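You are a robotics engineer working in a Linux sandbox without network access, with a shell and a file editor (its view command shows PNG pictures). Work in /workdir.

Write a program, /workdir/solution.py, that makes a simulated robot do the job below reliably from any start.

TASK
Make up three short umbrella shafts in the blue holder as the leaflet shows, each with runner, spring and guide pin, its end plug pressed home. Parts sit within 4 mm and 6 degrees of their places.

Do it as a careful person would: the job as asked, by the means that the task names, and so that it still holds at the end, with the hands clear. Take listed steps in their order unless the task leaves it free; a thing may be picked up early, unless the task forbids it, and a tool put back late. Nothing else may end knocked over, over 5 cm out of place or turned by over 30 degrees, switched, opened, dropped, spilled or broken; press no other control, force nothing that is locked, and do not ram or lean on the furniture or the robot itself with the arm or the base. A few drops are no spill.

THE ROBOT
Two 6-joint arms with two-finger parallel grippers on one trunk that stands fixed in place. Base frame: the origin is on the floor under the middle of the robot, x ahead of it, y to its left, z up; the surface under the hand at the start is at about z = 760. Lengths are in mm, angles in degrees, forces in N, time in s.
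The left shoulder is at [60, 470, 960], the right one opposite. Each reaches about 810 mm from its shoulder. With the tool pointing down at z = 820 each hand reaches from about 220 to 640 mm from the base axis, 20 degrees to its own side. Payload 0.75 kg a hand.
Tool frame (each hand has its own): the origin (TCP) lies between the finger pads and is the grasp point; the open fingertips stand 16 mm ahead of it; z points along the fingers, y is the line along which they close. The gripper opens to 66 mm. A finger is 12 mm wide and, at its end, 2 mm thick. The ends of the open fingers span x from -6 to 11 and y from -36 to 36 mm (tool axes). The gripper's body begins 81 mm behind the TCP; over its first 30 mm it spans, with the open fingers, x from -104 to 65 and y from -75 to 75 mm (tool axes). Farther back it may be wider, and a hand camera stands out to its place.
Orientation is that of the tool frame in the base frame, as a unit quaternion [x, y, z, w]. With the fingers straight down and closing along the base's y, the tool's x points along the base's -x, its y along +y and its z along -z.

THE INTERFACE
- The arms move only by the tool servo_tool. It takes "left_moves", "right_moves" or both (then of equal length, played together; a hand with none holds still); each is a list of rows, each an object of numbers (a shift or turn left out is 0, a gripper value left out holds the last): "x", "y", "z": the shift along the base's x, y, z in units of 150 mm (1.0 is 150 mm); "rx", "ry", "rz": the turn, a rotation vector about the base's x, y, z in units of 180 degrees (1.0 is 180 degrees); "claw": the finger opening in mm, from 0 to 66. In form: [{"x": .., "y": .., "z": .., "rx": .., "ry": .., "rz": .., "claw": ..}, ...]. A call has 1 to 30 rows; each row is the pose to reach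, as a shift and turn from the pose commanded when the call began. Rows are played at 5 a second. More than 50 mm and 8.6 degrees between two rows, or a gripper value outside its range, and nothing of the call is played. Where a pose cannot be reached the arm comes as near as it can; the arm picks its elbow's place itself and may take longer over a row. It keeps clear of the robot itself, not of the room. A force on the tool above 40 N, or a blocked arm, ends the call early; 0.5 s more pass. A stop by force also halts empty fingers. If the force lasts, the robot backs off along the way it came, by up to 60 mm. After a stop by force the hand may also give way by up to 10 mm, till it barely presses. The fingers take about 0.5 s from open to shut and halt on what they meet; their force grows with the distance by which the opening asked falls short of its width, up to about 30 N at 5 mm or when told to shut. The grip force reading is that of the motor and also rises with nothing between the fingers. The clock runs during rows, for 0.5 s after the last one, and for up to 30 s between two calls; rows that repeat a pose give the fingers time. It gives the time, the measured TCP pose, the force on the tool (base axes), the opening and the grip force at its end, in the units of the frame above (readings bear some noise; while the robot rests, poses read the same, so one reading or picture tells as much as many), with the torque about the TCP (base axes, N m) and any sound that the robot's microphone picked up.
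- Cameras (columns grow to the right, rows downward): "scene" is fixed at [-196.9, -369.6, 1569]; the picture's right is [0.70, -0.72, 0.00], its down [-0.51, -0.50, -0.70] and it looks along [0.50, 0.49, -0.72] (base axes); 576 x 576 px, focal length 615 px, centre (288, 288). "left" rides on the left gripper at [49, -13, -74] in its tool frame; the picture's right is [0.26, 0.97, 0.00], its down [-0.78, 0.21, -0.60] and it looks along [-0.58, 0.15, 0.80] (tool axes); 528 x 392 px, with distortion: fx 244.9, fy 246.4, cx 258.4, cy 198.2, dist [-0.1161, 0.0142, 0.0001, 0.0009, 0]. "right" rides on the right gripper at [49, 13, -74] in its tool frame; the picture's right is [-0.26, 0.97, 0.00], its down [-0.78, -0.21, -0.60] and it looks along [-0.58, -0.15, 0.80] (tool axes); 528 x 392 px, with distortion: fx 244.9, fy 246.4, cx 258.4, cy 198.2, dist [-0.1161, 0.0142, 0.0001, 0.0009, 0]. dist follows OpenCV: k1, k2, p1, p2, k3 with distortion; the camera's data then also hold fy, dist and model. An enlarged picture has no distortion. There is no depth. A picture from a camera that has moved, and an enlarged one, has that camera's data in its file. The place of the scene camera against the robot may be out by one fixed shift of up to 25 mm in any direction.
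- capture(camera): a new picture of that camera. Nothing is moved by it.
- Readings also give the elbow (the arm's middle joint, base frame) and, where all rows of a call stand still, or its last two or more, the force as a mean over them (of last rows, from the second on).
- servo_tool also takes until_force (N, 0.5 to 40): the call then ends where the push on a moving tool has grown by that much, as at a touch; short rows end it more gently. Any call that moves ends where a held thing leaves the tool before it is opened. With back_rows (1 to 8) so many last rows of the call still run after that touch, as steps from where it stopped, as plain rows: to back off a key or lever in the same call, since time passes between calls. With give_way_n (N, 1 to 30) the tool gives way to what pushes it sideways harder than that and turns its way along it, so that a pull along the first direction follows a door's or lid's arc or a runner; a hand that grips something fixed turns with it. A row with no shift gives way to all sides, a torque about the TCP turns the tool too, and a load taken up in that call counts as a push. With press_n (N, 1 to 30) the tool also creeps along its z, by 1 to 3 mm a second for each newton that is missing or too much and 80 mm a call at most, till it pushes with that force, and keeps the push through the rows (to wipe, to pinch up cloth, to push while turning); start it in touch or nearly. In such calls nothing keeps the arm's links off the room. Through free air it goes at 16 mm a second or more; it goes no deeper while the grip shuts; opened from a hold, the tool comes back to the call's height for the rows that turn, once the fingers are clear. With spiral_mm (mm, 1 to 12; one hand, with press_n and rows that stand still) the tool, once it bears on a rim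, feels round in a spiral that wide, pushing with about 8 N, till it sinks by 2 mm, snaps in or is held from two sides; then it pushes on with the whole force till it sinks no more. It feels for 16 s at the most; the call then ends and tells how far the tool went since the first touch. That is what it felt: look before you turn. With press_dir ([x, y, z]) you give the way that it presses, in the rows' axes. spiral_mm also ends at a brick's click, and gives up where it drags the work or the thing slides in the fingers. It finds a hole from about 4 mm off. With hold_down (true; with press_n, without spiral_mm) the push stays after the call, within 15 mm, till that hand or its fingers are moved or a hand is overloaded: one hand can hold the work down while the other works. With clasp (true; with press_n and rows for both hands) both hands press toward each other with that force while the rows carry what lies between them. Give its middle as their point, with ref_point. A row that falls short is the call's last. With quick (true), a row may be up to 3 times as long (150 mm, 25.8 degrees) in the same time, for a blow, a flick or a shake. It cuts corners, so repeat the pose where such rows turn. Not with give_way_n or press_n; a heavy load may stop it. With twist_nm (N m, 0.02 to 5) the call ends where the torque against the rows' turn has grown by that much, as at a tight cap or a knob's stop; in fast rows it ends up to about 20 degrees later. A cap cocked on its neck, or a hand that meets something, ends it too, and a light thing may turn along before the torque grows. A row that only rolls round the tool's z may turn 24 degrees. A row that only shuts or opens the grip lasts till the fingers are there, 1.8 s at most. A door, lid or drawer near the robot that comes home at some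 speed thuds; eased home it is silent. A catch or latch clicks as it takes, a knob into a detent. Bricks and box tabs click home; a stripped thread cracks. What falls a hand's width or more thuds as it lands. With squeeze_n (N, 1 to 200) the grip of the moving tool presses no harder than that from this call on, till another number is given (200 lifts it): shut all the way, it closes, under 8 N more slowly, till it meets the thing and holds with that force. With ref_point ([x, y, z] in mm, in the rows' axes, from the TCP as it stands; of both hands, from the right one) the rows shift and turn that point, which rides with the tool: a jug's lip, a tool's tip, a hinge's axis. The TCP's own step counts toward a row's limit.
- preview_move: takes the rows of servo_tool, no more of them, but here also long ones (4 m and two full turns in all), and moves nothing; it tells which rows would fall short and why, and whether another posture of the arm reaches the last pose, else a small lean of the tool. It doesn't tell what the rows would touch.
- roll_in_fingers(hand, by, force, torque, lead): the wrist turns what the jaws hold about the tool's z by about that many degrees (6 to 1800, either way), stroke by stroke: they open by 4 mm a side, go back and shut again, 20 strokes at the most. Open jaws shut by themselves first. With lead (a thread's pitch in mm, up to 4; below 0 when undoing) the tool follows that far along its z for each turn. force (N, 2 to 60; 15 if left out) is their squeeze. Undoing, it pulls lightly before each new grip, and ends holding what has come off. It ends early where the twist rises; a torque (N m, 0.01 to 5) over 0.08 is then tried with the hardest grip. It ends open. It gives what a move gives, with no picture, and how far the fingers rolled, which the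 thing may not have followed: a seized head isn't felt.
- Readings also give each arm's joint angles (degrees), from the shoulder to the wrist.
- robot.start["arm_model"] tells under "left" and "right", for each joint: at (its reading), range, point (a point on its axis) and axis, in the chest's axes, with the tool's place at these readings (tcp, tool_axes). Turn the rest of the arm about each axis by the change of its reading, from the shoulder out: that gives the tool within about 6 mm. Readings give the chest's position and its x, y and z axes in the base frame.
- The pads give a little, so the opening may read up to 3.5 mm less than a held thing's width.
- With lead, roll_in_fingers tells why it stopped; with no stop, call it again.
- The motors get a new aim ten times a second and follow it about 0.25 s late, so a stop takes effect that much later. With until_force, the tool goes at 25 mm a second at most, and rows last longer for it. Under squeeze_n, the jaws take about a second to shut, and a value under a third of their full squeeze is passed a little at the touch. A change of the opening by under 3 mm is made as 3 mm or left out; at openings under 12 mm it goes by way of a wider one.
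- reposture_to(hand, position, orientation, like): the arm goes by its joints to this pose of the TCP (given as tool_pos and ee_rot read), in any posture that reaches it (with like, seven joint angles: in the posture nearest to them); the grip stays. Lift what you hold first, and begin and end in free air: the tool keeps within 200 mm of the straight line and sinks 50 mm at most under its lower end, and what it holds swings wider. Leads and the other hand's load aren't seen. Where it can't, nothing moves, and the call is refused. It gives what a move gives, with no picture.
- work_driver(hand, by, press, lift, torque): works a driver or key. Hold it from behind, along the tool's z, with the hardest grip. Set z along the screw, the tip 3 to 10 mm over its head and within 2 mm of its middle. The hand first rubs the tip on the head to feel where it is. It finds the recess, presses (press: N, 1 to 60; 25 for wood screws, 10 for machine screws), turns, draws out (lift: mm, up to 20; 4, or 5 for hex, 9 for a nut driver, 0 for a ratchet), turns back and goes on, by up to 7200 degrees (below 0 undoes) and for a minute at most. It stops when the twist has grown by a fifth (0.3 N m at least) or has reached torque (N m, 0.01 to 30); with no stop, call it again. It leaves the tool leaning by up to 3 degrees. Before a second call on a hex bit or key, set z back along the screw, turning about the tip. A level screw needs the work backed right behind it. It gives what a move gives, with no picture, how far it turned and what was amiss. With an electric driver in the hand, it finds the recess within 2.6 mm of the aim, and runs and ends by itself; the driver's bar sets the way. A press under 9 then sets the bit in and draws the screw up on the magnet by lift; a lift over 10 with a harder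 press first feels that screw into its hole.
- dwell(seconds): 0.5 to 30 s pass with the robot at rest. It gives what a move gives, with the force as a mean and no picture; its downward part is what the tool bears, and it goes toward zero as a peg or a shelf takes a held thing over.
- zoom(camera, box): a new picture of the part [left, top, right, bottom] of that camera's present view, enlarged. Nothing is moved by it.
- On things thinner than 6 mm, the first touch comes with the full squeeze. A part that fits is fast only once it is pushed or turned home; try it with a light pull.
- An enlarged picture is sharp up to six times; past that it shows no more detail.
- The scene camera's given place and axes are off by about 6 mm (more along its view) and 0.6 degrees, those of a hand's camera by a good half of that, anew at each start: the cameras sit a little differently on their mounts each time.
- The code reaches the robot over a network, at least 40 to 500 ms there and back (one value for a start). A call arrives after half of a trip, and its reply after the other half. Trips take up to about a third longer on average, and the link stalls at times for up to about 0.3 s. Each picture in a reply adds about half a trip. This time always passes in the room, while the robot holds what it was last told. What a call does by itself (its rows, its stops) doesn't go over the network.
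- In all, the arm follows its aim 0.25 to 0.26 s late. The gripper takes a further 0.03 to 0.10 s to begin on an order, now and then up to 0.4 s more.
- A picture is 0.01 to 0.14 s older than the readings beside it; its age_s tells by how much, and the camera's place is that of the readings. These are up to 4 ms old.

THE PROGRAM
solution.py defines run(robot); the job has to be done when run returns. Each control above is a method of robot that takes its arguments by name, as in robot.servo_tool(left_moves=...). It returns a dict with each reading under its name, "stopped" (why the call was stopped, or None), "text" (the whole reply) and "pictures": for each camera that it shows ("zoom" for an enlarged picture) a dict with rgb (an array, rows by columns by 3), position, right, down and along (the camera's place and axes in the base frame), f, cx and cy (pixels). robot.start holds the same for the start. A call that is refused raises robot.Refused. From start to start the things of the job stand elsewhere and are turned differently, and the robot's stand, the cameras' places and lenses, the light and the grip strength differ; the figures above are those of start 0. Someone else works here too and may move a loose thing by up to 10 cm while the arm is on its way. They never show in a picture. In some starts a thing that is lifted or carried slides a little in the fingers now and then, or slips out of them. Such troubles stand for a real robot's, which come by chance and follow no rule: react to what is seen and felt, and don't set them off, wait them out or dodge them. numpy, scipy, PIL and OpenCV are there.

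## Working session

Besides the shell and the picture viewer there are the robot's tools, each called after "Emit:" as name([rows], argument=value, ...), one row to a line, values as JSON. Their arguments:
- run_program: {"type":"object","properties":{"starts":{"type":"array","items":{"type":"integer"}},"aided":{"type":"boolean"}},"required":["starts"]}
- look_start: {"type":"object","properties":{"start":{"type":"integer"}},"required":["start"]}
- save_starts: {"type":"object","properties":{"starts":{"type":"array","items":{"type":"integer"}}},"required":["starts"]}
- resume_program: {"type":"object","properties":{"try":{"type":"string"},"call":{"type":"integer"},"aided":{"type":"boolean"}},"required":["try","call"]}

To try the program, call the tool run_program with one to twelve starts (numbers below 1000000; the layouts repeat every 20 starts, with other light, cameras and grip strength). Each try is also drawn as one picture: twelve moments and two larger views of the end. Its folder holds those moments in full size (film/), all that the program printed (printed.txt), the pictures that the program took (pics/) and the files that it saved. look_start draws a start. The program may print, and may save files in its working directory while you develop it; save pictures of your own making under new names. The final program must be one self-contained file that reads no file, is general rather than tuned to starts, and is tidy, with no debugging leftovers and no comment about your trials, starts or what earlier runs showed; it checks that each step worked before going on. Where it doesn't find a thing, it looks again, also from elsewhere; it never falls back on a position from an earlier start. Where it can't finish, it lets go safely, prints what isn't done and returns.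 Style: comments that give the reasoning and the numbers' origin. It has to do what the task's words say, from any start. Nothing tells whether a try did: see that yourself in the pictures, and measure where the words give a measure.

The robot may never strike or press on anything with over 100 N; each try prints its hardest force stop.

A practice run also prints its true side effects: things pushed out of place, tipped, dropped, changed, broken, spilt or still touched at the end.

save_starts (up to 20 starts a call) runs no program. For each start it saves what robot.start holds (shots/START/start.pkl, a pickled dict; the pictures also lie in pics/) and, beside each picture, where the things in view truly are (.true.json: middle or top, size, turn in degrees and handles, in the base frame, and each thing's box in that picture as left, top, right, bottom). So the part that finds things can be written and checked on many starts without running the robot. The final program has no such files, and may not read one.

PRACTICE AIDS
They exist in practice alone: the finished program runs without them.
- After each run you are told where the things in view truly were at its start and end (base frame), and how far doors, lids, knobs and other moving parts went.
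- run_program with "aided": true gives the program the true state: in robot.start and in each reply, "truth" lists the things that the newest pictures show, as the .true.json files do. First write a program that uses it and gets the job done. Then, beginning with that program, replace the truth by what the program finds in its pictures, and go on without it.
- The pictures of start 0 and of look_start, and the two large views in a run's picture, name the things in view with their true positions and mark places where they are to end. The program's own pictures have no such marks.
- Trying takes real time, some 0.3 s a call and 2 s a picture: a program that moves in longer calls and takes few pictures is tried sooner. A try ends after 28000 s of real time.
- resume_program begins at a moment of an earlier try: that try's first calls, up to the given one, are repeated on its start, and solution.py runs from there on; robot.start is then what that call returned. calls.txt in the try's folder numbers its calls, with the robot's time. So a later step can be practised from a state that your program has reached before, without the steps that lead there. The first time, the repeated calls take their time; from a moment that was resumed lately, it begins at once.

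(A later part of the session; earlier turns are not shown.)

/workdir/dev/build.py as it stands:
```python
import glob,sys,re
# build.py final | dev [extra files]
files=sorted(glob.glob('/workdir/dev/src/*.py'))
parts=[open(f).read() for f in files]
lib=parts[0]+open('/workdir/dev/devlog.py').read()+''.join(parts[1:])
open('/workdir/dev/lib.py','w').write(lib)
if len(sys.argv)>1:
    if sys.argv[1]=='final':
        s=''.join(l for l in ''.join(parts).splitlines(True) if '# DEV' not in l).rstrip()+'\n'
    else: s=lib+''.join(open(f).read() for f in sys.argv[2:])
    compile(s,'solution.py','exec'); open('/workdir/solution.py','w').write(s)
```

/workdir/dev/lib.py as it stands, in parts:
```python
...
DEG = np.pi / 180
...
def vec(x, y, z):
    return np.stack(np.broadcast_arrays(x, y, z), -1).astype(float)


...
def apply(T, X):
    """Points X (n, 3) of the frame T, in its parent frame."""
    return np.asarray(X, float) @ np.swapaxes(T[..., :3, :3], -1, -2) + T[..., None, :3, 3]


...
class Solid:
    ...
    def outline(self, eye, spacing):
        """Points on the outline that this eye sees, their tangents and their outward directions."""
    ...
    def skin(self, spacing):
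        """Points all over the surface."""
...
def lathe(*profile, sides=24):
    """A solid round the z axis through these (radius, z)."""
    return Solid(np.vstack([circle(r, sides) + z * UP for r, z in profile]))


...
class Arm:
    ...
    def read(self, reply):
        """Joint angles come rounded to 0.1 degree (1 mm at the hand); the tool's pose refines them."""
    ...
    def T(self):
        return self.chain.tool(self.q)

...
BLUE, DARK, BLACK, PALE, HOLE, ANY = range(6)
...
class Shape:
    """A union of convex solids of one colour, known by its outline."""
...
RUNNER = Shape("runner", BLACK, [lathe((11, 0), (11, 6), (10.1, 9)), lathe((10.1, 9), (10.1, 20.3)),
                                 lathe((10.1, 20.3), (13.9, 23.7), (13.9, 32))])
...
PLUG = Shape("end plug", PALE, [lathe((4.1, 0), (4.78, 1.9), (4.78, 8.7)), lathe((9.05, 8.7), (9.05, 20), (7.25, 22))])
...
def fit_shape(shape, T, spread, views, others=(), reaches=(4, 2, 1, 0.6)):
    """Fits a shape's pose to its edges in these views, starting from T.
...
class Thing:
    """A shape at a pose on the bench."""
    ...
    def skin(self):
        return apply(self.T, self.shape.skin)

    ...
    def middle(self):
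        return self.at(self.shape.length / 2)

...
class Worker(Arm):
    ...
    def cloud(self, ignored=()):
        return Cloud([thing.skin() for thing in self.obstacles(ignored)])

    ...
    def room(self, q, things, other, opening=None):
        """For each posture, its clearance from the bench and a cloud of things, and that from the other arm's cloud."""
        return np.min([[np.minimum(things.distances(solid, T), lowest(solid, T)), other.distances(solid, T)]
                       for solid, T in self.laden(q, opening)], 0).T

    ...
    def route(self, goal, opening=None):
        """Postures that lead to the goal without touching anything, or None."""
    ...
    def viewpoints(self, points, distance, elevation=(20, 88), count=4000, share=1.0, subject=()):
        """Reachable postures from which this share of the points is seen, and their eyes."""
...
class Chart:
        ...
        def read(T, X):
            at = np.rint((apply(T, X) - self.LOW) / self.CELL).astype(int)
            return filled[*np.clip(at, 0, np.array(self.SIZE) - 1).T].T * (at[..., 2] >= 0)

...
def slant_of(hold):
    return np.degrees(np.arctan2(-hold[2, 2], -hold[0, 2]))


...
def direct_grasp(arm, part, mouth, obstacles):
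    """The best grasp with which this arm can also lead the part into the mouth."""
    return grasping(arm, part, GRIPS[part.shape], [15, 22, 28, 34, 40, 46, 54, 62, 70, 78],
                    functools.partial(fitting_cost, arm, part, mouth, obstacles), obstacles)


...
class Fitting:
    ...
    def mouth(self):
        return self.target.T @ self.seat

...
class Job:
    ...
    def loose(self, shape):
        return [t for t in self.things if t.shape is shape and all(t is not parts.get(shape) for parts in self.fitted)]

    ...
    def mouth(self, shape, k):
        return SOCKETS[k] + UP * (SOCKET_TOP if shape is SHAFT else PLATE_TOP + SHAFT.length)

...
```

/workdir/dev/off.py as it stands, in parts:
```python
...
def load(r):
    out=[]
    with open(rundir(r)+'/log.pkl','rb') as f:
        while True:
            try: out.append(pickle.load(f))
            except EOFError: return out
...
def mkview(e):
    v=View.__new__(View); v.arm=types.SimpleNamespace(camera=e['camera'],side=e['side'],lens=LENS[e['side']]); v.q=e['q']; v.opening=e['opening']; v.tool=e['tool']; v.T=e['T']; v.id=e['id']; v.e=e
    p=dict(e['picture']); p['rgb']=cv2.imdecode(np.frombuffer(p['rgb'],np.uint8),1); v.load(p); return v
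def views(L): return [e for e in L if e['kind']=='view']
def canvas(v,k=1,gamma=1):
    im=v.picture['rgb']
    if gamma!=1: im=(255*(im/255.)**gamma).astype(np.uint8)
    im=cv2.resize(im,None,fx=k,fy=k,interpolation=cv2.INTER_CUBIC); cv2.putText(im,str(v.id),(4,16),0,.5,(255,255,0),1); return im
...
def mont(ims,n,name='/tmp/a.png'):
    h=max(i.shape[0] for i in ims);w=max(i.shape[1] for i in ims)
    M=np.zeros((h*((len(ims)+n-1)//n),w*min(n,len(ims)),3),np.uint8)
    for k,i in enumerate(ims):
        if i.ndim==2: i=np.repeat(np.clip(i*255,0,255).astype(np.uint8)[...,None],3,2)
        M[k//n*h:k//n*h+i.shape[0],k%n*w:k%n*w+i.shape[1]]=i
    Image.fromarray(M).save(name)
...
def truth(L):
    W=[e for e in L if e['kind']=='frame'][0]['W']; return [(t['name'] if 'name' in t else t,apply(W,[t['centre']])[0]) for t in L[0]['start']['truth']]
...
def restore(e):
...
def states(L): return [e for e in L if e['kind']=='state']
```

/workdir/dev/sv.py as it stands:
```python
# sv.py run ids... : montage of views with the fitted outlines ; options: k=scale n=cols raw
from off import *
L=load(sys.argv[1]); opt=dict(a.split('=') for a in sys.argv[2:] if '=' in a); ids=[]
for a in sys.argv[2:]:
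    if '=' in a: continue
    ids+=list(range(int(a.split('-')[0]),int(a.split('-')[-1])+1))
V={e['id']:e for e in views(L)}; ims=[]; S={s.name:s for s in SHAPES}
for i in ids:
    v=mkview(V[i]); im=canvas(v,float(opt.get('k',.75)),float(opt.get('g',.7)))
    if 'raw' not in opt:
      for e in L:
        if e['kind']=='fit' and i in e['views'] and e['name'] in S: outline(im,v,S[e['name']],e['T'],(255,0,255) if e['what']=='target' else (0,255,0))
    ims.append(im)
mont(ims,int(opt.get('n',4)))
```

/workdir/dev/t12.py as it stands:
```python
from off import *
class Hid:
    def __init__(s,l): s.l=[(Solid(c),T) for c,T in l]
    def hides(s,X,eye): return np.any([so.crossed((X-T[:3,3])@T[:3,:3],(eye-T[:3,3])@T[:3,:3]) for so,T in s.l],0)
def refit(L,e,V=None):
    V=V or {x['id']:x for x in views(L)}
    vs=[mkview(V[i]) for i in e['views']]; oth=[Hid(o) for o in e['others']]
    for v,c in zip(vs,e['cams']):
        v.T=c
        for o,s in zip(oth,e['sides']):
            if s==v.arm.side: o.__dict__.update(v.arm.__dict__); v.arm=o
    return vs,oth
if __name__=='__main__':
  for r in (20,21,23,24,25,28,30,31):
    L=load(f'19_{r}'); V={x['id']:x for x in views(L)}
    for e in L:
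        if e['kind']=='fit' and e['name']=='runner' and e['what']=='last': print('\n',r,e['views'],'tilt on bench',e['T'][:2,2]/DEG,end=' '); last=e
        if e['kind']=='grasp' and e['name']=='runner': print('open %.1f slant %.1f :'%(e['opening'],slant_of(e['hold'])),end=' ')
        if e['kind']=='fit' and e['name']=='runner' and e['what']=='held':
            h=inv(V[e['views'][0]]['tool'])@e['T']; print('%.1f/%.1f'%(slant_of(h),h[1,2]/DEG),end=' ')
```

View /workdir/runs/020_start32/film.png

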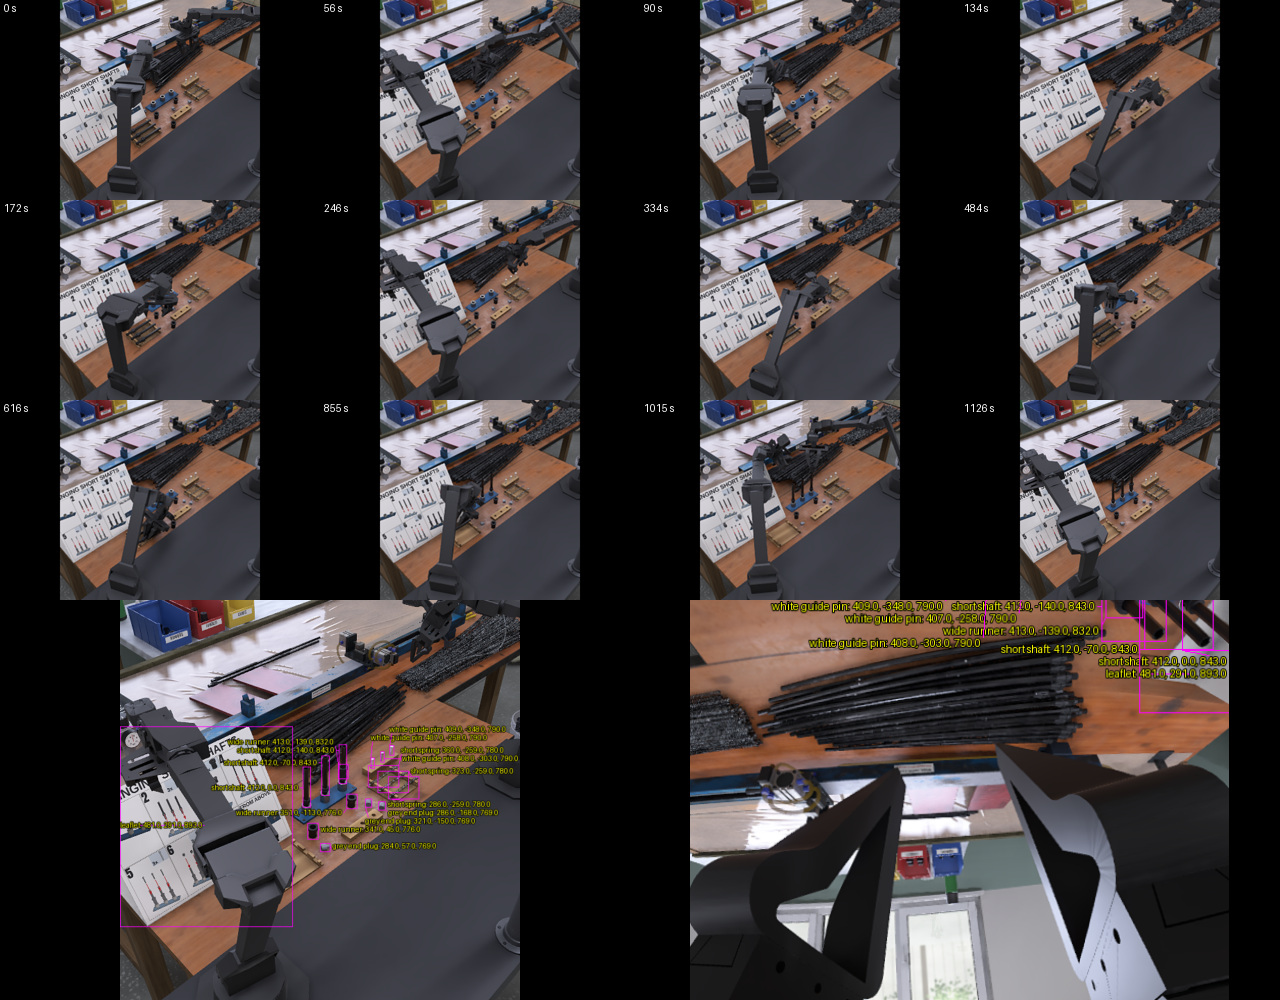

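```bash
cd /workdir/dev; cat > /tmp/p.py <<'E'
import sys; sys.path.insert(0,'/workdir/dev')
from off import *
L=load('20_32'); job=restore(states(L)[-3])
for t in job.things: print(t.shape.name,t.middle,t.T[:3,2])
for part in job.loose(RUNNER):
  for a in job.arms:
    print(part.middle,a.side,direct_grasp(a,part,job.mouth(RUNNER,1),job.things).cost,a.T[:3,3])
    axis=apply(part.T, vec(0, 0, np.linspace(0, part.shape.length, 8)))
    for share,d in ((1,230),(.7,280),(.4,330)):
        q,eye=a.viewpoints(axis,(150,d),(42,85),8000,share,[part]); cl=(a.cloud(),a.other.skin(a.other.q))
        r=a.room(q[:300],*cl); ok=np.all(r>[14,28],1); print('  ',share,len(q),ok.mean(),a.room(a.q[None],*cl),[bool(a.route(x)) for x in q[:300][ok][:6]])
E
python3 /tmp/p.py; grep -h 'rest v' ../runs/020_*/say.txt | awk '{printf "%s:%s:%s  ", $5,$6,$8} END{print ""}'; grep -c UNSURE ../runs/020_*/say.txt; sed -n '/present shaft 1/,/present shaft 2/p' ../runs/020_start32/say.txt | cut -c1-120;  sed -n '/v96/,/rest/p' ../runs/020_start32/say.txt | cut -c1-120
```

```text
holder [ 0.  0. 18.] [0. 0. 1.]
leaflet [-31.54 151.63 136.04] [-0. -0.  1.]
keep-out [ 0.  0. 24.] [0. 0. 1.]
keep-out [-353.82   71.67  147.48] [0. 0. 1.]
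rest [-108.63  238.73   11.  ] [0. 0. 1.]
runner [-70.83 115.    15.84] [-0.    0.01  1.  ]
runner [-61.07 -43.11  16.23] [0.   0.01 1.  ]
end plug [-128.6   126.45   10.34] [0.41 0.91 0.  ]
end plug [-91.53 -80.3    9.21] [-0.63  0.78 -0.  ]
end plug [-126.34  -97.19    9.36] [-0.5   0.86  0.  ]
guide pin [  -4.93 -233.95   30.59] [-0.03  0.01  1.  ]
guide pin [  -5.82 -188.8    30.69] [-0.03  0.01  1.  ]
guide pin [  -4.12 -278.95   30.37] [-0.03  0.    1.  ]
block [  -4.96 -233.9    12.  ] [0. 0. 1.]
spring [ -90.18 -189.44   17.64] [ 0.   -1.   -0.01]
spring [ -52.7  -188.79   16.46] [-0.  1.  0.]
spring [-127.71 -189.48   17.51] [-0.  1. -0.]
rest [ -90.2  -189.24   11.  ] [0. 0. 1.]
block [-139.82    0.49    8.  ] [0. 0. 1.]
shaft [  0. -70.  83.] [0. 0. 1.]
shaft [ 0.  0. 83.] [0. 0. 1.]
shaft [ 0. 70. 83.] [0. 0. 1.]
runner [  0. -70.  72.] [0. 0. 1.]
[-70.83 115.    15.84] left 0.5530063126374813 [-26.21 452.99 346.05]
   1 5307 0.7833333333333333 [[40. 40.]] [True, True, True, True, True, True]
   0.7 5256 0.8233333333333334 [[40. 40.]] [True, True, True, True, True, True]
   0.4 5109 0.8633333333333333 [[40. 40.]] [True, True, True, True, True, True]
[-70.83 115.    15.84] right 0.1314517917107687 [ 16.82 -91.25 150.92]
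   1 2985 0.65 [[13.26 40.  ]] [False, False, False, False, False, False]
   0.7 2966 0.7833333333333333 [[13.26 40.  ]] [False, False, False, False, False, False]
   0.4 2837 0.8166666666666667 [[13.26 40.  ]] [True, False, True, True, True, True]
[-61.07 -43.11  16.23] left 0.802054328196486 [-26.21 452.99 346.05]
   1 1233 0.66 [[40. 40.]] [True, True, True, True, True, True]
   0.7 1368 0.7933333333333333 [[40. 40.]] [True, True, True, True, True, True]
   0.4 1437 0.8033333333333333 [[40. 40.]] [True, True, True, True, True, True]
[-61.07 -43.11  16.23] right 0.13512544005720756 [ 16.82 -91.25 150.92]
   1 5954 0.5366666666666666 [[13.26 40.  ]] [False, False, False, True, True, False]
   0.7 5854 0.6933333333333334 [[13.26 40.  ]] [False, True, False, True, True, True]
   0.4 5805 0.7 [[13.26 40.  ]] [True, True, False, True, False, True]
69/75:0.73:-25.5  70/76:0.73:-25.7  82/53:0.67:-27.3  62/63:0.63:-101.0  62/71:0.67:-101.8  69/88:0.76:-102.2  14/5:0.10:-103.0  16/44:0.30:-103.2  17/21:0.20:-104.1  53/8:0.30:-47.8  60/36:0.49:-47.7  51/7:0.30:-45.9  11/52:0.31:-46.4  74/74:0.75:-8.4  86/96:0.92:-8.4  73/100:0.87:-8.5  64/73:0.70:-25.6  78/68:0.73:-26.1  81/76:0.79:-26.2  76/63:0.72:-101.2  70/78:0.74:-102.5  79/-:0.80:-102.3  17/5:0.11:-102.9  25/11:0.18:-102.2  18/23:0.21:-103.5  47/11:0.30:-45.9  43/10:0.28:-46.3  7/20:0.15:-44.7  97/97:0.98:-7.6  89/98:0.94:-8.1  83/98:0.92:-8.2  64/72:0.68:-26.0  75/67:0.72:-27.1  82/79:0.81:-26.0  73/-:0.73:-101.4  70/75:0.73:-101.8  64/100:0.71:-101.7  25/6:0.18:-106.2  20/3:0.12:-104.8  31/8:0.20:-102.1  26/6:0.18:-44.5  12/15:0.14:-44.5  12/14:0.14:-41.1  92/58:0.75:-8.2  94/98:0.96:-8.1  87/98:0.93:-8.1  69/61:0.66:-25.6  83/75:0.79:-24.9  79/77:0.79:-25.0  62/83:0.73:-24.9  69/65:0.68:-25.2  64/-:0.65:-101.6  78/75:0.79:-100.6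  75/67:0.73:-101.0  18/10:0.14:-104.2  26/14:0.20:-106.2  21/17:0.20:-105.1  36/8:0.23:-46.4  42/17:0.30:-41.8  22/21:0.22:-45.3  93/95:0.94:-8.4  85/99:0.92:-7.6  83/98:0.91:-7.9  68/79:0.74:-25.8  60/59:0.60:-24.7  59/63:0.61:-25.0  72/71:0.72:-27.1  74/82:0.77:-101.8  70/77:0.75:-25.7  76/77:0.77:-25.9  83/86:0.85:-26.5  65/64:0.65:-101.9  74/100:0.77:-101.5  71/68:0.70:-101.9  12/22:0.17:-103.7  23/12:0.18:-104.2  19/21:0.20:-105.0  48/12:0.30:-47.9  11/4:0.08:-45.6  13/45:0.30:-47.6  73/100:0.87:-8.2  91/98:0.95:-8.4  81/94:0.88:-8.3  
../runs/020_start22/say.txt:0
../runs/020_start26/say.txt:7
../runs/020_start27/say.txt:0
../runs/020_start29/say.txt:14
../runs/020_start32/say.txt:0
../runs/020_start33/say.txt:13
219 535s present shaft 1 [-109.3,238.0,20.6] [-0.0,-1.0,0.0] 0.4 left
231 563s    v64 100/70 63/66 moved [-1.4,-0.7,0.1] [-0.2,0.1] mouth [-0.0,0.0] off [-2.3,-2.6] 18.4
234 568s    v66 97/59 63/42 moved [-0.4,0.0,0.7] [0.1,1.5] mouth [-0.0,0.0] off [-1.4,1.1] 5.6
248 586s    settled [-1.3,-0.5] 1.4 aim [0.0,0.0]
249 588s    poked [-1.0,-0.5] -3.2
251 589s    v68 88/59 71/54 moved [-0.5,-0.1,0.1] [0.0,0.6] mouth [-0.0,0.0] off [-1.6,-0.6] -3.1
252 592s    led [-1.4,-0.3] -14.9 [-0.7,5.0,-0.1]
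253 594s    led [-0.9,-1.1] -26.5 [0.8,-4.0,-0.3]
257 598s    rest v70 60/59 0.60 57.9 -24.7
271 616s    settled [-0.4,-0.2] -21.6 aim [0.0,0.0]
272 617s    poked [-0.1,-0.7] -24.0
273 619s    led [0.1,-1.1] -24.7 [1.0,-8.4,1.2]
274 620s    led [0.2,-1.1] -24.7 [0.1,-4.8,1.1]
275 622s    led [0.2,-1.1] -24.7 [-1.2,-1.7,2.7]
276 624s    led [0.6,-1.1] -24.7 [-1.3,1.9,2.3]
277 626s    led [0.6,-1.1] -24.8 [1.6,-8.5,1.2]
278 628s    led [0.9,-1.1] -24.7 [1.5,-3.0,1.4]
279 629s    led [0.4,-0.9] -24.8 [-1.2,1.9,0.9]
280 631s    led [0.4,-0.8] -24.8 [-0.5,0.6,-0.6]
281 632s    led [0.6,-1.3] -24.8 [-1.2,3.2,1.4]
282 634s    led [0.5,-1.0] -24.8 [-0.9,3.6,0.4]
283 635s    led [0.4,-0.8] -24.7 [-0.2,3.8,0.5]
284 637s    led [0.6,-1.3] -24.8 [-1.3,3.4,0.7]
285 638s    led [0.6,-1.1] -25.0 [-0.7,-3.9,0.9]
286 640s    led [0.8,-1.1] -25.0 [-0.3,-3.1,1.2]
287 642s    led [0.9,-1.0] -24.8 [-0.3,-0.8,-0.4]
288 643s    led [0.8,-1.1] -24.9 [1.4,-5.0,-0.5]
292 647s    rest v72 59/63 0.61 59.9 -25.0
297 661s present shaft 2 [-71.3,236.9,19.9] [-0.0,-1.0,-0.0] 0.9 left
393 822s    v96 100/82 58/58 moved [-0.1,-0.3,-0.1] [-0.7,0.6] mouth [-0.1,-0.0] off [-0.1,-0.0] -5.5
394 825s    led [1.7,3.2] -24.1 [1.7,-0.8,7.4]
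397 829s    settled [-0.4,0.2] -21.9 aim [0.0,0.0]
398 831s    poked [0.3,2.4] -22.9
413 853s    settled [-0.2,0.2] -21.4 aim [0.1,-0.3]
414 854s    poked [0.4,1.8] -27.2
415 857s    led [0.8,1.0] -42.9 [4.2,1.9,-1.5]
416 860s    led [1.5,2.3] -51.7 [6.7,3.0,4.0]
421 866s    rest v98 74/82 0.77 90.6 -101.8
```

```bash
cd /workdir/dev; grep UNSURE ../runs/020_*/say.txt | cut -c9-; sed -n '/v88/,/rest/p' ../runs/020_start26/say.txt | cut -c1-130; python3 sv.py 20_26 84-87 60 61 79 80 k=.6
```

```text
020_start26/say.txt:250 632s    v84 -/84 82/83 UNSURE
020_start26/say.txt:256 648s    v86 -/61 81/81 UNSURE
020_start26/say.txt:262 665s    v88 -/66 81/68 UNSURE
020_start26/say.txt:267 681s    v90 -/75 81/82 UNSURE
020_start26/say.txt:273 700s    v92 -/85 82/73 UNSURE
020_start26/say.txt:811 1691s    v198 75/64 78/47 UNSURE
020_start26/say.txt:926 1880s    v226 81/64 38/97 UNSURE
020_start29/say.txt:297 606s    v85 72/- 59/47 UNSURE
020_start29/say.txt:299 608s    v87 70/- 59/55 UNSURE
020_start29/say.txt:310 622s    v89 85/- 52/41 UNSURE
020_start29/say.txt:312 623s    v91 83/- 55/55 UNSURE
020_start29/say.txt:330 643s    v93 74/- 56/47 UNSURE
020_start29/say.txt:332 645s    v95 70/- 60/53 UNSURE
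020_start29/say.txt:350 665s    v97 81/- 54/44 UNSURE
020_start29/say.txt:352 667s    v99 82/- 60/58 UNSURE
020_start29/say.txt:362 679s    v101 78/- 54/44 UNSURE
020_start29/say.txt:364 681s    v103 85/- 57/52 UNSURE
020_start29/say.txt:382 702s    v105 84/- 54/43 UNSURE
020_start29/say.txt:384 703s    v107 82/- 57/48 UNSURE
020_start29/say.txt:391 711s    v109 83/- 52/46 UNSURE
020_start29/say.txt:393 713s    v111 90/- 63/58 UNSURE
020_start33/say.txt:733 1409s    v202 72/73 59/94 UNSURE
020_start33/say.txt:735 1411s    v204 76/77 41/99 UNSURE
020_start33/say.txt:741 1418s    v206 74/73 51/98 UNSURE
020_start33/say.txt:743 1420s    v208 74/72 38/99 UNSURE
020_start33/say.txt:755 1434s    v210 82/74 53/99 UNSURE
020_start33/say.txt:757 1436s    v212 82/74 53/99 UNSURE
020_start33/say.txt:762 1443s    v214 84/81 57/99 UNSURE
020_start33/say.txt:764 1445s    v216 83/78 62/99 UNSURE
020_start33/say.txt:781 1464s    v218 65/79 59/99 UNSURE
020_start33/say.txt:783 1466s    v220 64/81 59/99 UNSURE
020_start33/say.txt:788 1473s    v222 71/76 62/96 UNSURE
020_start33/say.txt:790 1475s    v224 73/77 39/99 UNSURE
020_start33/say.txt:808 1495s    v226 70/78 62/92 UNSURE
262 665s    v88 -/66 81/68 UNSURE
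267 681s    v90 -/75 81/82 UNSURE
273 700s    v92 -/85 82/73 UNSURE
273 700s TROUBLE the shaft does not go in
287 749s present shaft 2 [-75.3,-138.8,8.4] [-0.8,0.5,-0.0] 1.8 right
303 788s    v97 90/52 73/62 moved [-1.6,0.4,0.9] [0.3,0.5] mouth [0.0,0.0] off [-2.4,0.9] 17.5
306 793s    v99 92/55 79/72 moved [0.6,-0.3,0.0] [-0.2,-0.1] mouth [0.0,0.0] off [-0.7,0.5] 5.6
312 801s    settled [-0.4,-0.1] 3.7 aim [0.0,0.0]
313 802s    poked [0.1,-0.0] -3.9
315 804s    v101 78/52 84/70 moved [0.2,-0.5,0.3] [-0.2,-0.4] mouth [-0.0,0.0] off [0.3,-0.5] -3.6
316 807s    led [-0.2,-0.2] -16.0 [0.0,0.3,-1.2]
317 809s    led [0.3,0.1] -27.1 [1.8,5.0,-1.0]
321 814s    rest v103 81/76 0.79 111.0 -26.2
```

View /tmp/a.png

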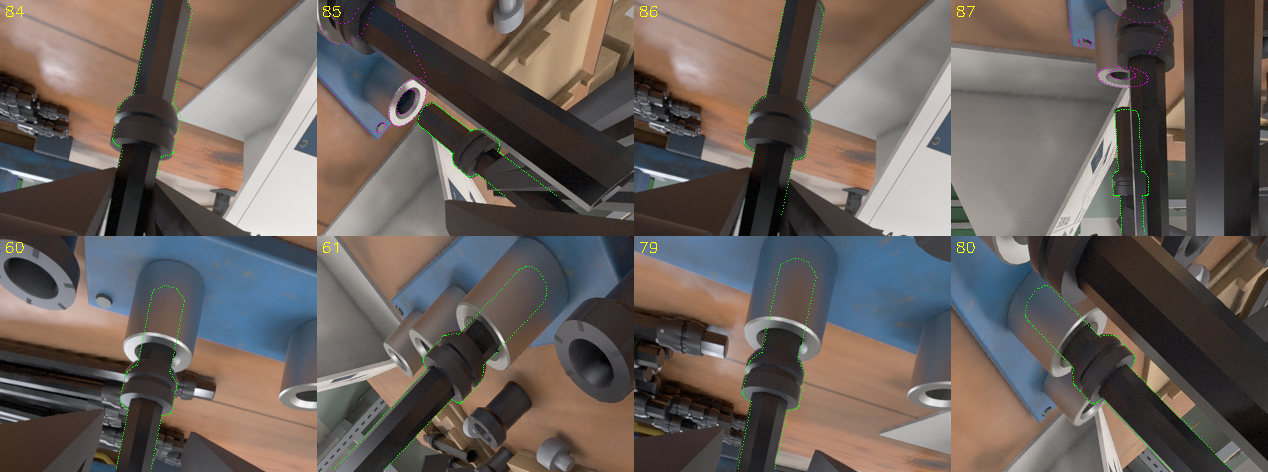

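```bash
cd /workdir/dev; cat > /tmp/p.py <<'E'
import sys; sys.path.insert(0,'/workdir/dev')
from t12 import *
import itertools
var={(a,b):Shape("shaft", BLACK, [lathe((5.9, 0), (7.0, 1.5), (7.0, 150), sides=8), lathe((8.5, 33+a), (10.45, 36+a), (10.45, 46+b))]) for a,b in itertools.product((0,1,2,3),(0,1,2,3))}
R=collections.defaultdict(list)
for r in ('20_22','20_26','20_33'):
    L=load(r); V={x['id']:x for x in views(L)}
    for e in L:
        if e['kind']=='fit' and e['name']=='shaft' and e['what']=='rest':
            vs,oth=refit(L,e,V); T=e['T'].copy(); T[2,3]=8
            for k,s in var.items(): R[k].append(fit_shape(s,T,[1,1,.01,.02,.02,.1],vs,oth,(1,.6)).share)
print(np.array([np.mean(R[k]) for k in var]).reshape(4,4))
ims=[]
for r in ('20_26','20_27','20_33'):
    L=load(r); V={x['id']:x for x in views(L)}
    print(r,[p.round() for n,p in truth(L) if 'plug' in str(n)])
    for e in L:
        if e['kind']=='found' and e['name']=='end plug': print('  found',[(np.round(m,2).tolist(),Thing(PLUG,T).middle.round().tolist()) for m,T in e['found']])
        if e['kind']=='fit' and e['what']=='locate' and e['name']=='end plug':
            print('  locate',e['views'],e['shares'],Thing(PLUG,e['before']).middle.round(),Thing(PLUG,e['T']).middle.round())
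            if e['share']<.6: ims+=[outline(canvas(mkview(V[i]),.45,.7),mkview(V[i]),PLUG,e['T']) for i in e['views']]
        if e['kind']=='grasp' and r=='20_26' and e['name']=='shaft': print('  grasp',e['off'][:3],e['opening'],apply(e['hold'],[[0,0,64]]),slant_of(e['hold']))
mont(ims,6)
E
python3 /tmp/p.py; python3 - <<'E'
import re,glob,numpy as np
for f in sorted(glob.glob('/workdir/runs/020_*/say.txt')):
    L=open(f).read().splitlines(); n=[int(l.split()[0])-int(p.split()[0]) for p,l in zip(L,L[1:]) if 'settled' in l]
    print(f[-15:-8],len(n),n)
E
```

```text
[[0.74 0.81 0.79 0.72]
 [0.76 0.75 0.85 0.76]
 [0.72 0.73 0.75 0.82]
 [0.66 0.68 0.74 0.73]]
20_26 [array([-90., 121.,   9.]), array([-135.,   18.,   18.]), array([-76., -44.,   9.])]
  found [([0.78, 0.84], [-136.0, 15.0, 25.0]), ([0.75, 0.9], [-78.0, -46.0, 10.0]), ([0.74, 0.86], [-91.0, 120.0, 9.0]), ([0.39, 0.24], [28.0, -185.0, 39.0]), ([0.43, 0.23], [26.0, -221.0, 41.0])]
  locate [40, 41] 96/93 [-136.   15.   25.] [-136.   16.   19.]
  locate [42, 43] 0/0 [-78. -46.  10.] [-78. -46.  10.]
  found [([0.71, 0.77], [-102.0, 1.0, 9.0]), ([0.36, 0.44], [15.0, -68.0, 11.0]), ([0.36, 0.38], [-134.0, 12.0, 29.0]), ([0.34, 0.53], [14.0, 5.0, 15.0])]
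  locate [47, 48] 92/65 [-102.    1.    9.] [-102.    1.    9.]
  locate [49, 50] 89/96 [-91. 120.   9.] [-92. 120.   9.]
  grasp [-0.41  0.53 -0.14] 12.2 [[1.49 0.41 6.69]] 40.09975714358748
  grasp [-0.3   0.96 -0.35] 12.2 [[1.3  0.33 6.4 ]] 34.14630523928852
  grasp [0.63 0.12 0.06] 12.2 [[ 1.52 -0.64  7.14]] 33.8561900184417
  grasp [-0.01  0.41  0.27] 12.2 [[0.85 0.03 7.15]] 33.904710176701386
  grasp [ 0.36  0.61 -0.27] 12.2 [[ 0.69  0.8  10.72]] 34.09883342500126
  locate [208, 209] 89/86 [-136.   16.   19.] [-136.   16.   19.]
  locate [219, 220] 93/93 [-92. 120.   9.] [-91. 120.   9.]
  locate [232, 233] 76/80 [-102.    1.    9.] [-101.    1.   10.]
20_27 [array([-61.,  37.,   9.]), array([-147.,   32.,   18.]), array([ -88., -120.,    9.])]
  found [([0.82, 0.92], [-144.0, 35.0, 24.0]), ([0.81, 0.9], [-57.0, 41.0, 8.0]), ([0.78, 0.92], [-84.0, -117.0, 9.0]), ([0.48, 0.31], [20.0, -149.0, 37.0]), ([0.48, 0.27], [24.0, -193.0, 40.0])]
  locate [40, 41] 95/97 [-144.   35.   24.] [-144.   35.   19.]
  locate [42, 43] 79/0 [-57.  41.   8.] [-58.  41.  10.]
  found [([0.84, 0.93], [-82.0, 112.0, 8.0]), ([0.77, 0.51], [-143.0, 35.0, 30.0]), ([0.4, 0.66], [-3.0, 74.0, 35.0])]
  locate [47, 48] 95/70 [-82. 112.   8.] [-82. 112.   9.]
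  locate [49, 50] 93/92 [ -84. -117.    9.] [ -84. -117.   10.]
  locate [52, 53] 86/80 [-76.  54.  10.] [-80.  57.   9.]
  locate [190, 191] 78/88 [-80.  57.   9.] [-81.  57.   9.]
  locate [201, 202] 97/86 [-144.   35.   19.] [-143.   35.   18.]
  locate [212, 213] 87/85 [-82. 112.   9.] [-83. 112.   9.]
20_33 [array([-116.,  106.,    9.]), array([-128.,    5.,   18.]), array([ -67., -111.,    9.])]
  found [([0.8, 0.86], [-135.0, 4.0, 16.0]), ([0.77, 0.86], [-123.0, 105.0, 7.0]), ([0.72, 0.92], [-73.0, -113.0, 9.0]), ([0.39, 0.3], [-130.0, 105.0, 27.0]), ([0.38, 0.47], [15.0, 12.0, 11.0])]
  locate [34, 35] 95/89 [-135.    4.   16.] [-135.    4.   18.]
  locate [36, 37] 84/60 [-123.  105.    7.] [-122.  105.    9.]
  locate [39, 40] 94/64 [-92.  60.   9.] [-94.  61.   9.]
  locate [41, 42] 89/78 [ -73. -113.    9.] [ -72. -113.    9.]
  locate [44, 45] 88/89 [-113.  109.    9.] [-116.  110.    8.]
  locate [188, 189] 6/0 [-116.  110.    8.] [-110.   97.   11.]
  found [([0.74, 0.82], [-175.0, 129.0, 9.0]), ([0.43, 0.35], [-97.0, 60.0, 24.0]), ([0.44, 0.33], [-141.0, 8.0, 36.0])]
  locate [193, 194] 74/96 [-175.  129.    9.] [-174.  130.    9.]
  locate [195, 196] 94/64 [-94.  61.   9.] [-94.  61.   9.]
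  locate [232, 233] 95/94 [-135.    4.   18.] [-135.    4.   18.]
  locate [243, 244] 83/62 [-174.  130.    9.] [-174.  130.    9.]
  locate [246, 247] 88/82 [-79.  89.   8.] [-77.  87.   8.]
start22 25 [4, 6, 15, 6, 14, 15, 15, 4, 9, 14, 3, 5, 14, 2, 8, 14, 15, 15, 14, 10, 14, 15, 1, 10, 14]
start26 24 [5, 5, 6, 14, 15, 15, 14, 15, 7, 12, 7, 14, 14, 3, 15, 14, 9, 4, 14, 6, 14, 2, 14, 6]
start27 17 [14, 15, 2, 3, 13, 14, 4, 14, 14, 11, 11, 14, 7, 1, 6, 3, 2]
start29 26 [12, 1, 3, 2, 7, 14, 4, 14, 8, 15, 15, 7, 15, 4, 5, 1, 14, 4, 7, 11, 2, 2, 14, 14, 3, 2]
start32 9 [14, 14, 14, 14, 12, 5, 10, 3, 15]
start33 26 [14, 15, 8, 15, 13, 2, 10, 4, 13, 2, 3, 14, 4, 14, 3, 6, 2, 1, 3, 9, 2, 14, 2, 15, 0, 14]
```

View /tmp/a.png

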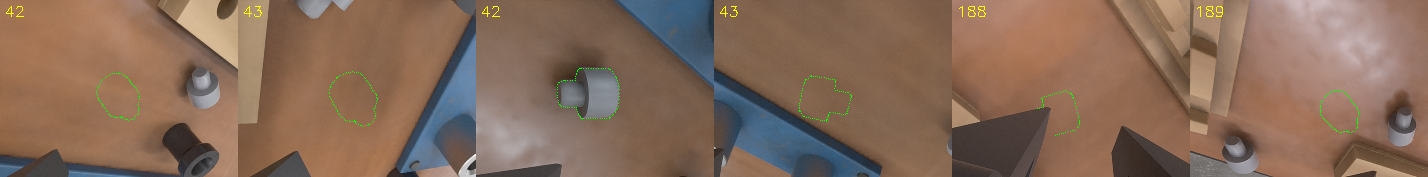

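```bash
cd /workdir/dev; cat > /tmp/p.py <<'E'
import sys; sys.path.insert(0,'/workdir/dev')
from off import *
for r,a,b in (('20_32',235,249),('20_32',312,326),('20_32',399,414)):
    L=load(r); print(r)
    for e in L:
        if e['kind']=='move' and a<=e['call']<=b:
            P=e['T']@e['hold']; W=e['want']@e['hold']
            print(e['call'],'want',W[:3,3].round(1),'got',P[:3,3].round(1),'tilt',(P[:2,2]/DEG).round(1),'dq',((e['path'][-1]-e['start'])/DEG).round(1),'err',((e['q']-e['path'][-1])/DEG).round(1))
E
python3 /tmp/p.py | sed 's/  */ /g'
```

```text
20_32
235 want [-0. 0.2 39.7] got [-0.6 0.2 40.5] tilt [1.4 0.4] dq [ 0. 0.3 0. 0.8 0. -1.7] err [-0. -0.1 -0.1 -0.4 0.1 0.5]
236 want [-0.1 0.2 41. ] got [-0.5 -0. 40.6] tilt [1.4 0.6] dq [0. 0. 0. 0.2 0. 0. ] err [ 0. -0. 0. -0.2 -0. -0.2]
237 want [-0.5 0.1 40.6] got [-0.1 -0.2 41. ] tilt [1.3 0.7] dq [0. 0. 0. 0. 0. 0.1] err [-0. 0. -0. 0.1 0. -0.3]
238 want [-0.1 0.1 41. ] got [ 0.1 0. 41. ] tilt [1.2 0.7] dq [0. 0. 0. 0. 0. 0.3] err [ 0. -0. 0. 0.1 0. -0.3]
239 want [ 0.1 0.2 41. ] got [ 0.1 0. 40.9] tilt [1.2 0.7] dq [0. 0. 0. 0. 0. 0.1] err [ 0. 0. -0. -0. -0. -0.2]
240 want [ 0.2 0.3 40.9] got [ 0.1 0. 40.9] tilt [1.2 0.7] dq [0. 0. 0. 0. 0. 0.3] err [ 0. 0. 0. 0. 0. -0.3]
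241 want [ 0.2 0.4 40.9] got [ 0.1 0. 41. ] tilt [1.2 0.7] dq [0. 0. 0. 0. 0. 0.4] err [-0. -0. 0. 0. 0. -0.4]
242 want [ 0.2 0.5 41. ] got [ 0.1 0. 41. ] tilt [1.2 0.7] dq [0. 0. 0. 0. 0. 0.5] err [ 0. 0. 0. 0. 0. -0.5]
243 want [ 0.2 0.6 41. ] got [ 0.4 0.3 41.1] tilt [1.1 0.5] dq [0. 0. 0. 0. 0. 0.6] err [ 0. 0. 0. 0.1 -0. -0.4]
244 want [ 0.1 0.1 39.2] got [-0.7 0.6 37.8] tilt [1.5 0.6] dq [ 0. 0.2 0. 0. 0. -0.6] err [-0. 0.1 -0. -0.3 0.1 0.3]
245 want [ 0.1 0.1 38.6] got [-0.3 -0.3 38.3] tilt [1.3 1. ] dq [ 0. 0. 0. 0.3 0. -0.5] err [-0. -0. 0. -0.1 -0.1 -0.1]
246 want [-0.3 0.1 38.3] got [-0.6 -0.1 37.9] tilt [1.5 0.7] dq [0. 0. 0. 0. 0. 0.4] err [ 0. -0. -0. -0.2 -0.2 0.3]
247 want [ 0. -0.2 38.5] got [-0.5 -0.3 38.1] tilt [1.5 0.8] dq [0. 0. 0. 0.3 0. 0. ] err [-0. 0. -0. -0.2 0. -0.1]
248 want [-0.4 0.1 38.1] got [-1.3 -0.5 37.4] tilt [1.6 0.4] dq [0. 0. 0. 0. 0. 0.4] err [-0. 0. 0. -0.1 -0.2 0.1]
249 want [-0. 0.2 30.2] got [-1.1 -0.5 32.8] tilt [1.3 0.5] dq [ 0. 0.9 0. 0.9 0. -1.5] err [-0.1 -0.3 -0. -0.2 0.1 0.4]
20_32
312 want [ 0.3 70.1 40.6] got [-0.1 70.2 40.1] tilt [-0.9 0.6] dq [ 0. 0. 0. 0. 0. -1.] err [-0. -0. 0. -0.2 0. -0.1]
313 want [-0.1 70.1 40.1] got [-0.8 70.4 39.4] tilt [-0.7 0.7] dq [ 0. 0. 0. 0. 0. -0.1] err [-0. 0. 0. -0.2 0. 0.1]
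314 want [-0.1 70. 40.3] got [ 0.6 69.8 40.9] tilt [-1.1 0.6] dq [0. 0. 0. 0.3 0. 0. ] err [ 0. -0. -0. 0.2 -0.1 0. ]
315 want [-0. 70.1 40.2] got [-0.3 69.6 40.2] tilt [-0.9 0.7] dq [ 0. 0. 0. -0.3 0. 0. ] err [-0. -0. 0. 0.1 -0.1 -0. ]
316 want [-0.3 70.1 40.1] got [ 0.3 69.3 40.7] tilt [-1.1 0.6] dq [0. 0. 0. 0. 0. 0.5] err [ 0. 0. -0. 0.3 -0. -0.5]
317 want [ 0.1 69.9 38.5] got [-0.4 70.4 37.7] tilt [-0.9 0.3] dq [0. 0.2 0. 0. 0. 0. ] err [-0. 0. 0. -0.2 0. 0.1]
318 want [-0.2 70. 39.2] got [-0.4 70.5 38.6] tilt [-0.9 0.3] dq [ 0. -0.2 0. 0. 0. 0. ] err [-0. 0.1 -0. -0.1 0.1 0.1]
319 want [-0.4 70.1 38.6] got [-0.7 70. 38.2] tilt [-0.8 0.6] dq [ 0. 0. 0. 0. 0. -0.4] err [ 0. -0. -0. -0.1 -0.1 0.1]
320 want [-0. 70. 39.] got [-0.2 70.7 38.8] tilt [-0.9 -0.2] dq [0. 0. 0. 0.3 0. 0.3] err [ 0. -0. 0. -0.1 -0. 0.5]
321 want [-0.2 70.1 38.8] got [-0.3 70.2 38.8] tilt [-0.9 0.2] dq [ 0. 0. 0. 0. 0. -0.6] err [-0. 0. -0. -0. 0. 0.1]
322 want [-0.3 70. 38.8] got [-0.3 70.2 38.8] tilt [-0.9 0.2] dq [ 0. 0. 0. 0. 0. -0.2] err [0. 0. 0. 0. 0. 0.2]
323 want [-0.3 69.9 38.8] got [-0.6 70.2 38.4] tilt [-0.8 0.4] dq [ 0. 0. 0. 0. 0. -0.3] err [ 0. 0. -0. -0.2 0. 0.2]
324 want [-0.1 70. 39. ] got [ 0.5 69.7 39.3] tilt [-1.2 0.1] dq [0. 0. 0. 0.3 0. 0. ] err [ 0. 0. -0. 0.2 -0. 0.2]
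325 want [-0. 70. 38.7] got [-0.5 70.1 38.6] tilt [-0.9 0.2] dq [ 0. 0. 0. -0.2 0. 0. ] err [-0. -0. 0. -0.1 0. -0. ]
326 want [-0. 70.2 30.2] got [ 0.3 69.1 34. ] tilt [-1.2 0.9] dq [ 0. 1. 0. 0.7 0. -1.9] err [-0. -0.4 -0. 0.1 -0. 0.2]
20_32
399 want [ 0.3 -67.4 137.9] got [ -0.4 -68.2 138. ] tilt [ 0.2 -0.5] dq [ 0. -0.2 -0.2 -0. 0.3 0.3] err [-0. -0.1 0.1 -0. 0.1 0. ]
400 want [ 0.4 -70.5 136.4] got [ 0. -69.9 136.8] tilt [-0.2 -0.2] dq [ 0. 0. 0. -0.7 0. -0.4] err [ 0. -0. 0.1 0.2 -0. 0.1]
401 want [ 0.3 -70.5 136.3] got [ -0.3 -70.2 136.8] tilt [-0.2 -0.2] dq [ 0. 0. 0. -0.2 0. -0.4] err [-0. 0. -0.1 0.2 0.2 0.2]
402 want [ 0.4 -70.1 136.5] got [ 0. -70.4 136.6] tilt [0.2 0.3] dq [ 0. 0. 0. 0. -0.2 0.7] err [ 0. -0. 0. -0. 0.1 0.4]
403 want [ 0.2 -70.2 136.6] got [ 0.2 -70.1 136.7] tilt [-0.1 0.1] dq [ 0. 0. 0. 0. 0. -0.5] err [ 0. 0. -0. 0. 0. 0.]
404 want [ 0.2 -70.1 136.7] got [ 0.2 -70.1 136.7] tilt [-0.1 0.1] dq [ 0. 0. 0. 0. 0. -0.] err [0. 0. 0. 0. 0. 0.]
405 want [ 0.2 -70.1 136.7] got [ 0.2 -70.1 136.7] tilt [-0.1 0.1] dq [ 0. 0. 0. 0. 0. -0.2] err [-0. 0. -0. 0. 0. 0.2]
406 want [ 0.2 -70. 136.7] got [ 0.2 -70.1 136.7] tilt [-0.1 0.1] dq [ 0. 0. 0. 0. 0. -0.2] err [0. 0. 0. 0. 0. 0.2]
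407 want [ 0.3 -70. 136.7] got [ 0.2 -70.1 136.7] tilt [-0.1 0.1] dq [ 0. 0. 0. 0. 0. -0.4] err [0. 0. 0. 0. 0. 0.4]
408 want [ 0.3 -70. 136.7] got [ 0.2 -69.9 136.7] tilt [-0.3 -0.2] dq [ 0. 0. 0. 0. 0. -0.5] err [-0. 0. 0. 0. 0. -0.]
409 want [ 0.1 -70. 136.7] got [ -0.3 -70.2 136.8] tilt [0. 0.] dq [0. 0. 0. 0. 0. 0.2] err [ 0. -0. -0. -0. 0.1 0.2]
410 want [ 0.3 -70. 136.6] got [ 0.6 -69.9 136.5] tilt [0.1 0.3] dq [ 0. 0. 0. 0. -0.2 0.7] err [ 0. 0. -0. -0. -0.1 0. ]
411 want [ 0.4 -70. 136.5] got [ 0.5 -70. 136.5] tilt [0.4 0.6] dq [0. 0. 0. 0. 0. 0.6] err [ 0. -0. 0. -0. -0.1 -0. ]
412 want [ 0.4 -70.1 136.5] got [ 0. -70.2 136.6] tilt [0.8 0.7] dq [0. 0. 0. 0. 0. 0.2] err [-0. 0. 0. 0.1 0.1 0.3]
413 want [ 0.2 -70. 136.6] got [ 0. -70.2 136.6] tilt [0.5 0.5] dq [ 0. 0. 0. 0. 0. -0.6] err [-0. 0. -0. -0. 0.1 0. ]
414 want [ 0.3 -70.1 127.9] got [ -0.1 -68.5 130.8] tilt [1.2 0.5] dq [ 0. 1. 0. 0. -0.4 0. ] err [ 0. -0.2 -0. 0.4 0.1 0.1]
```

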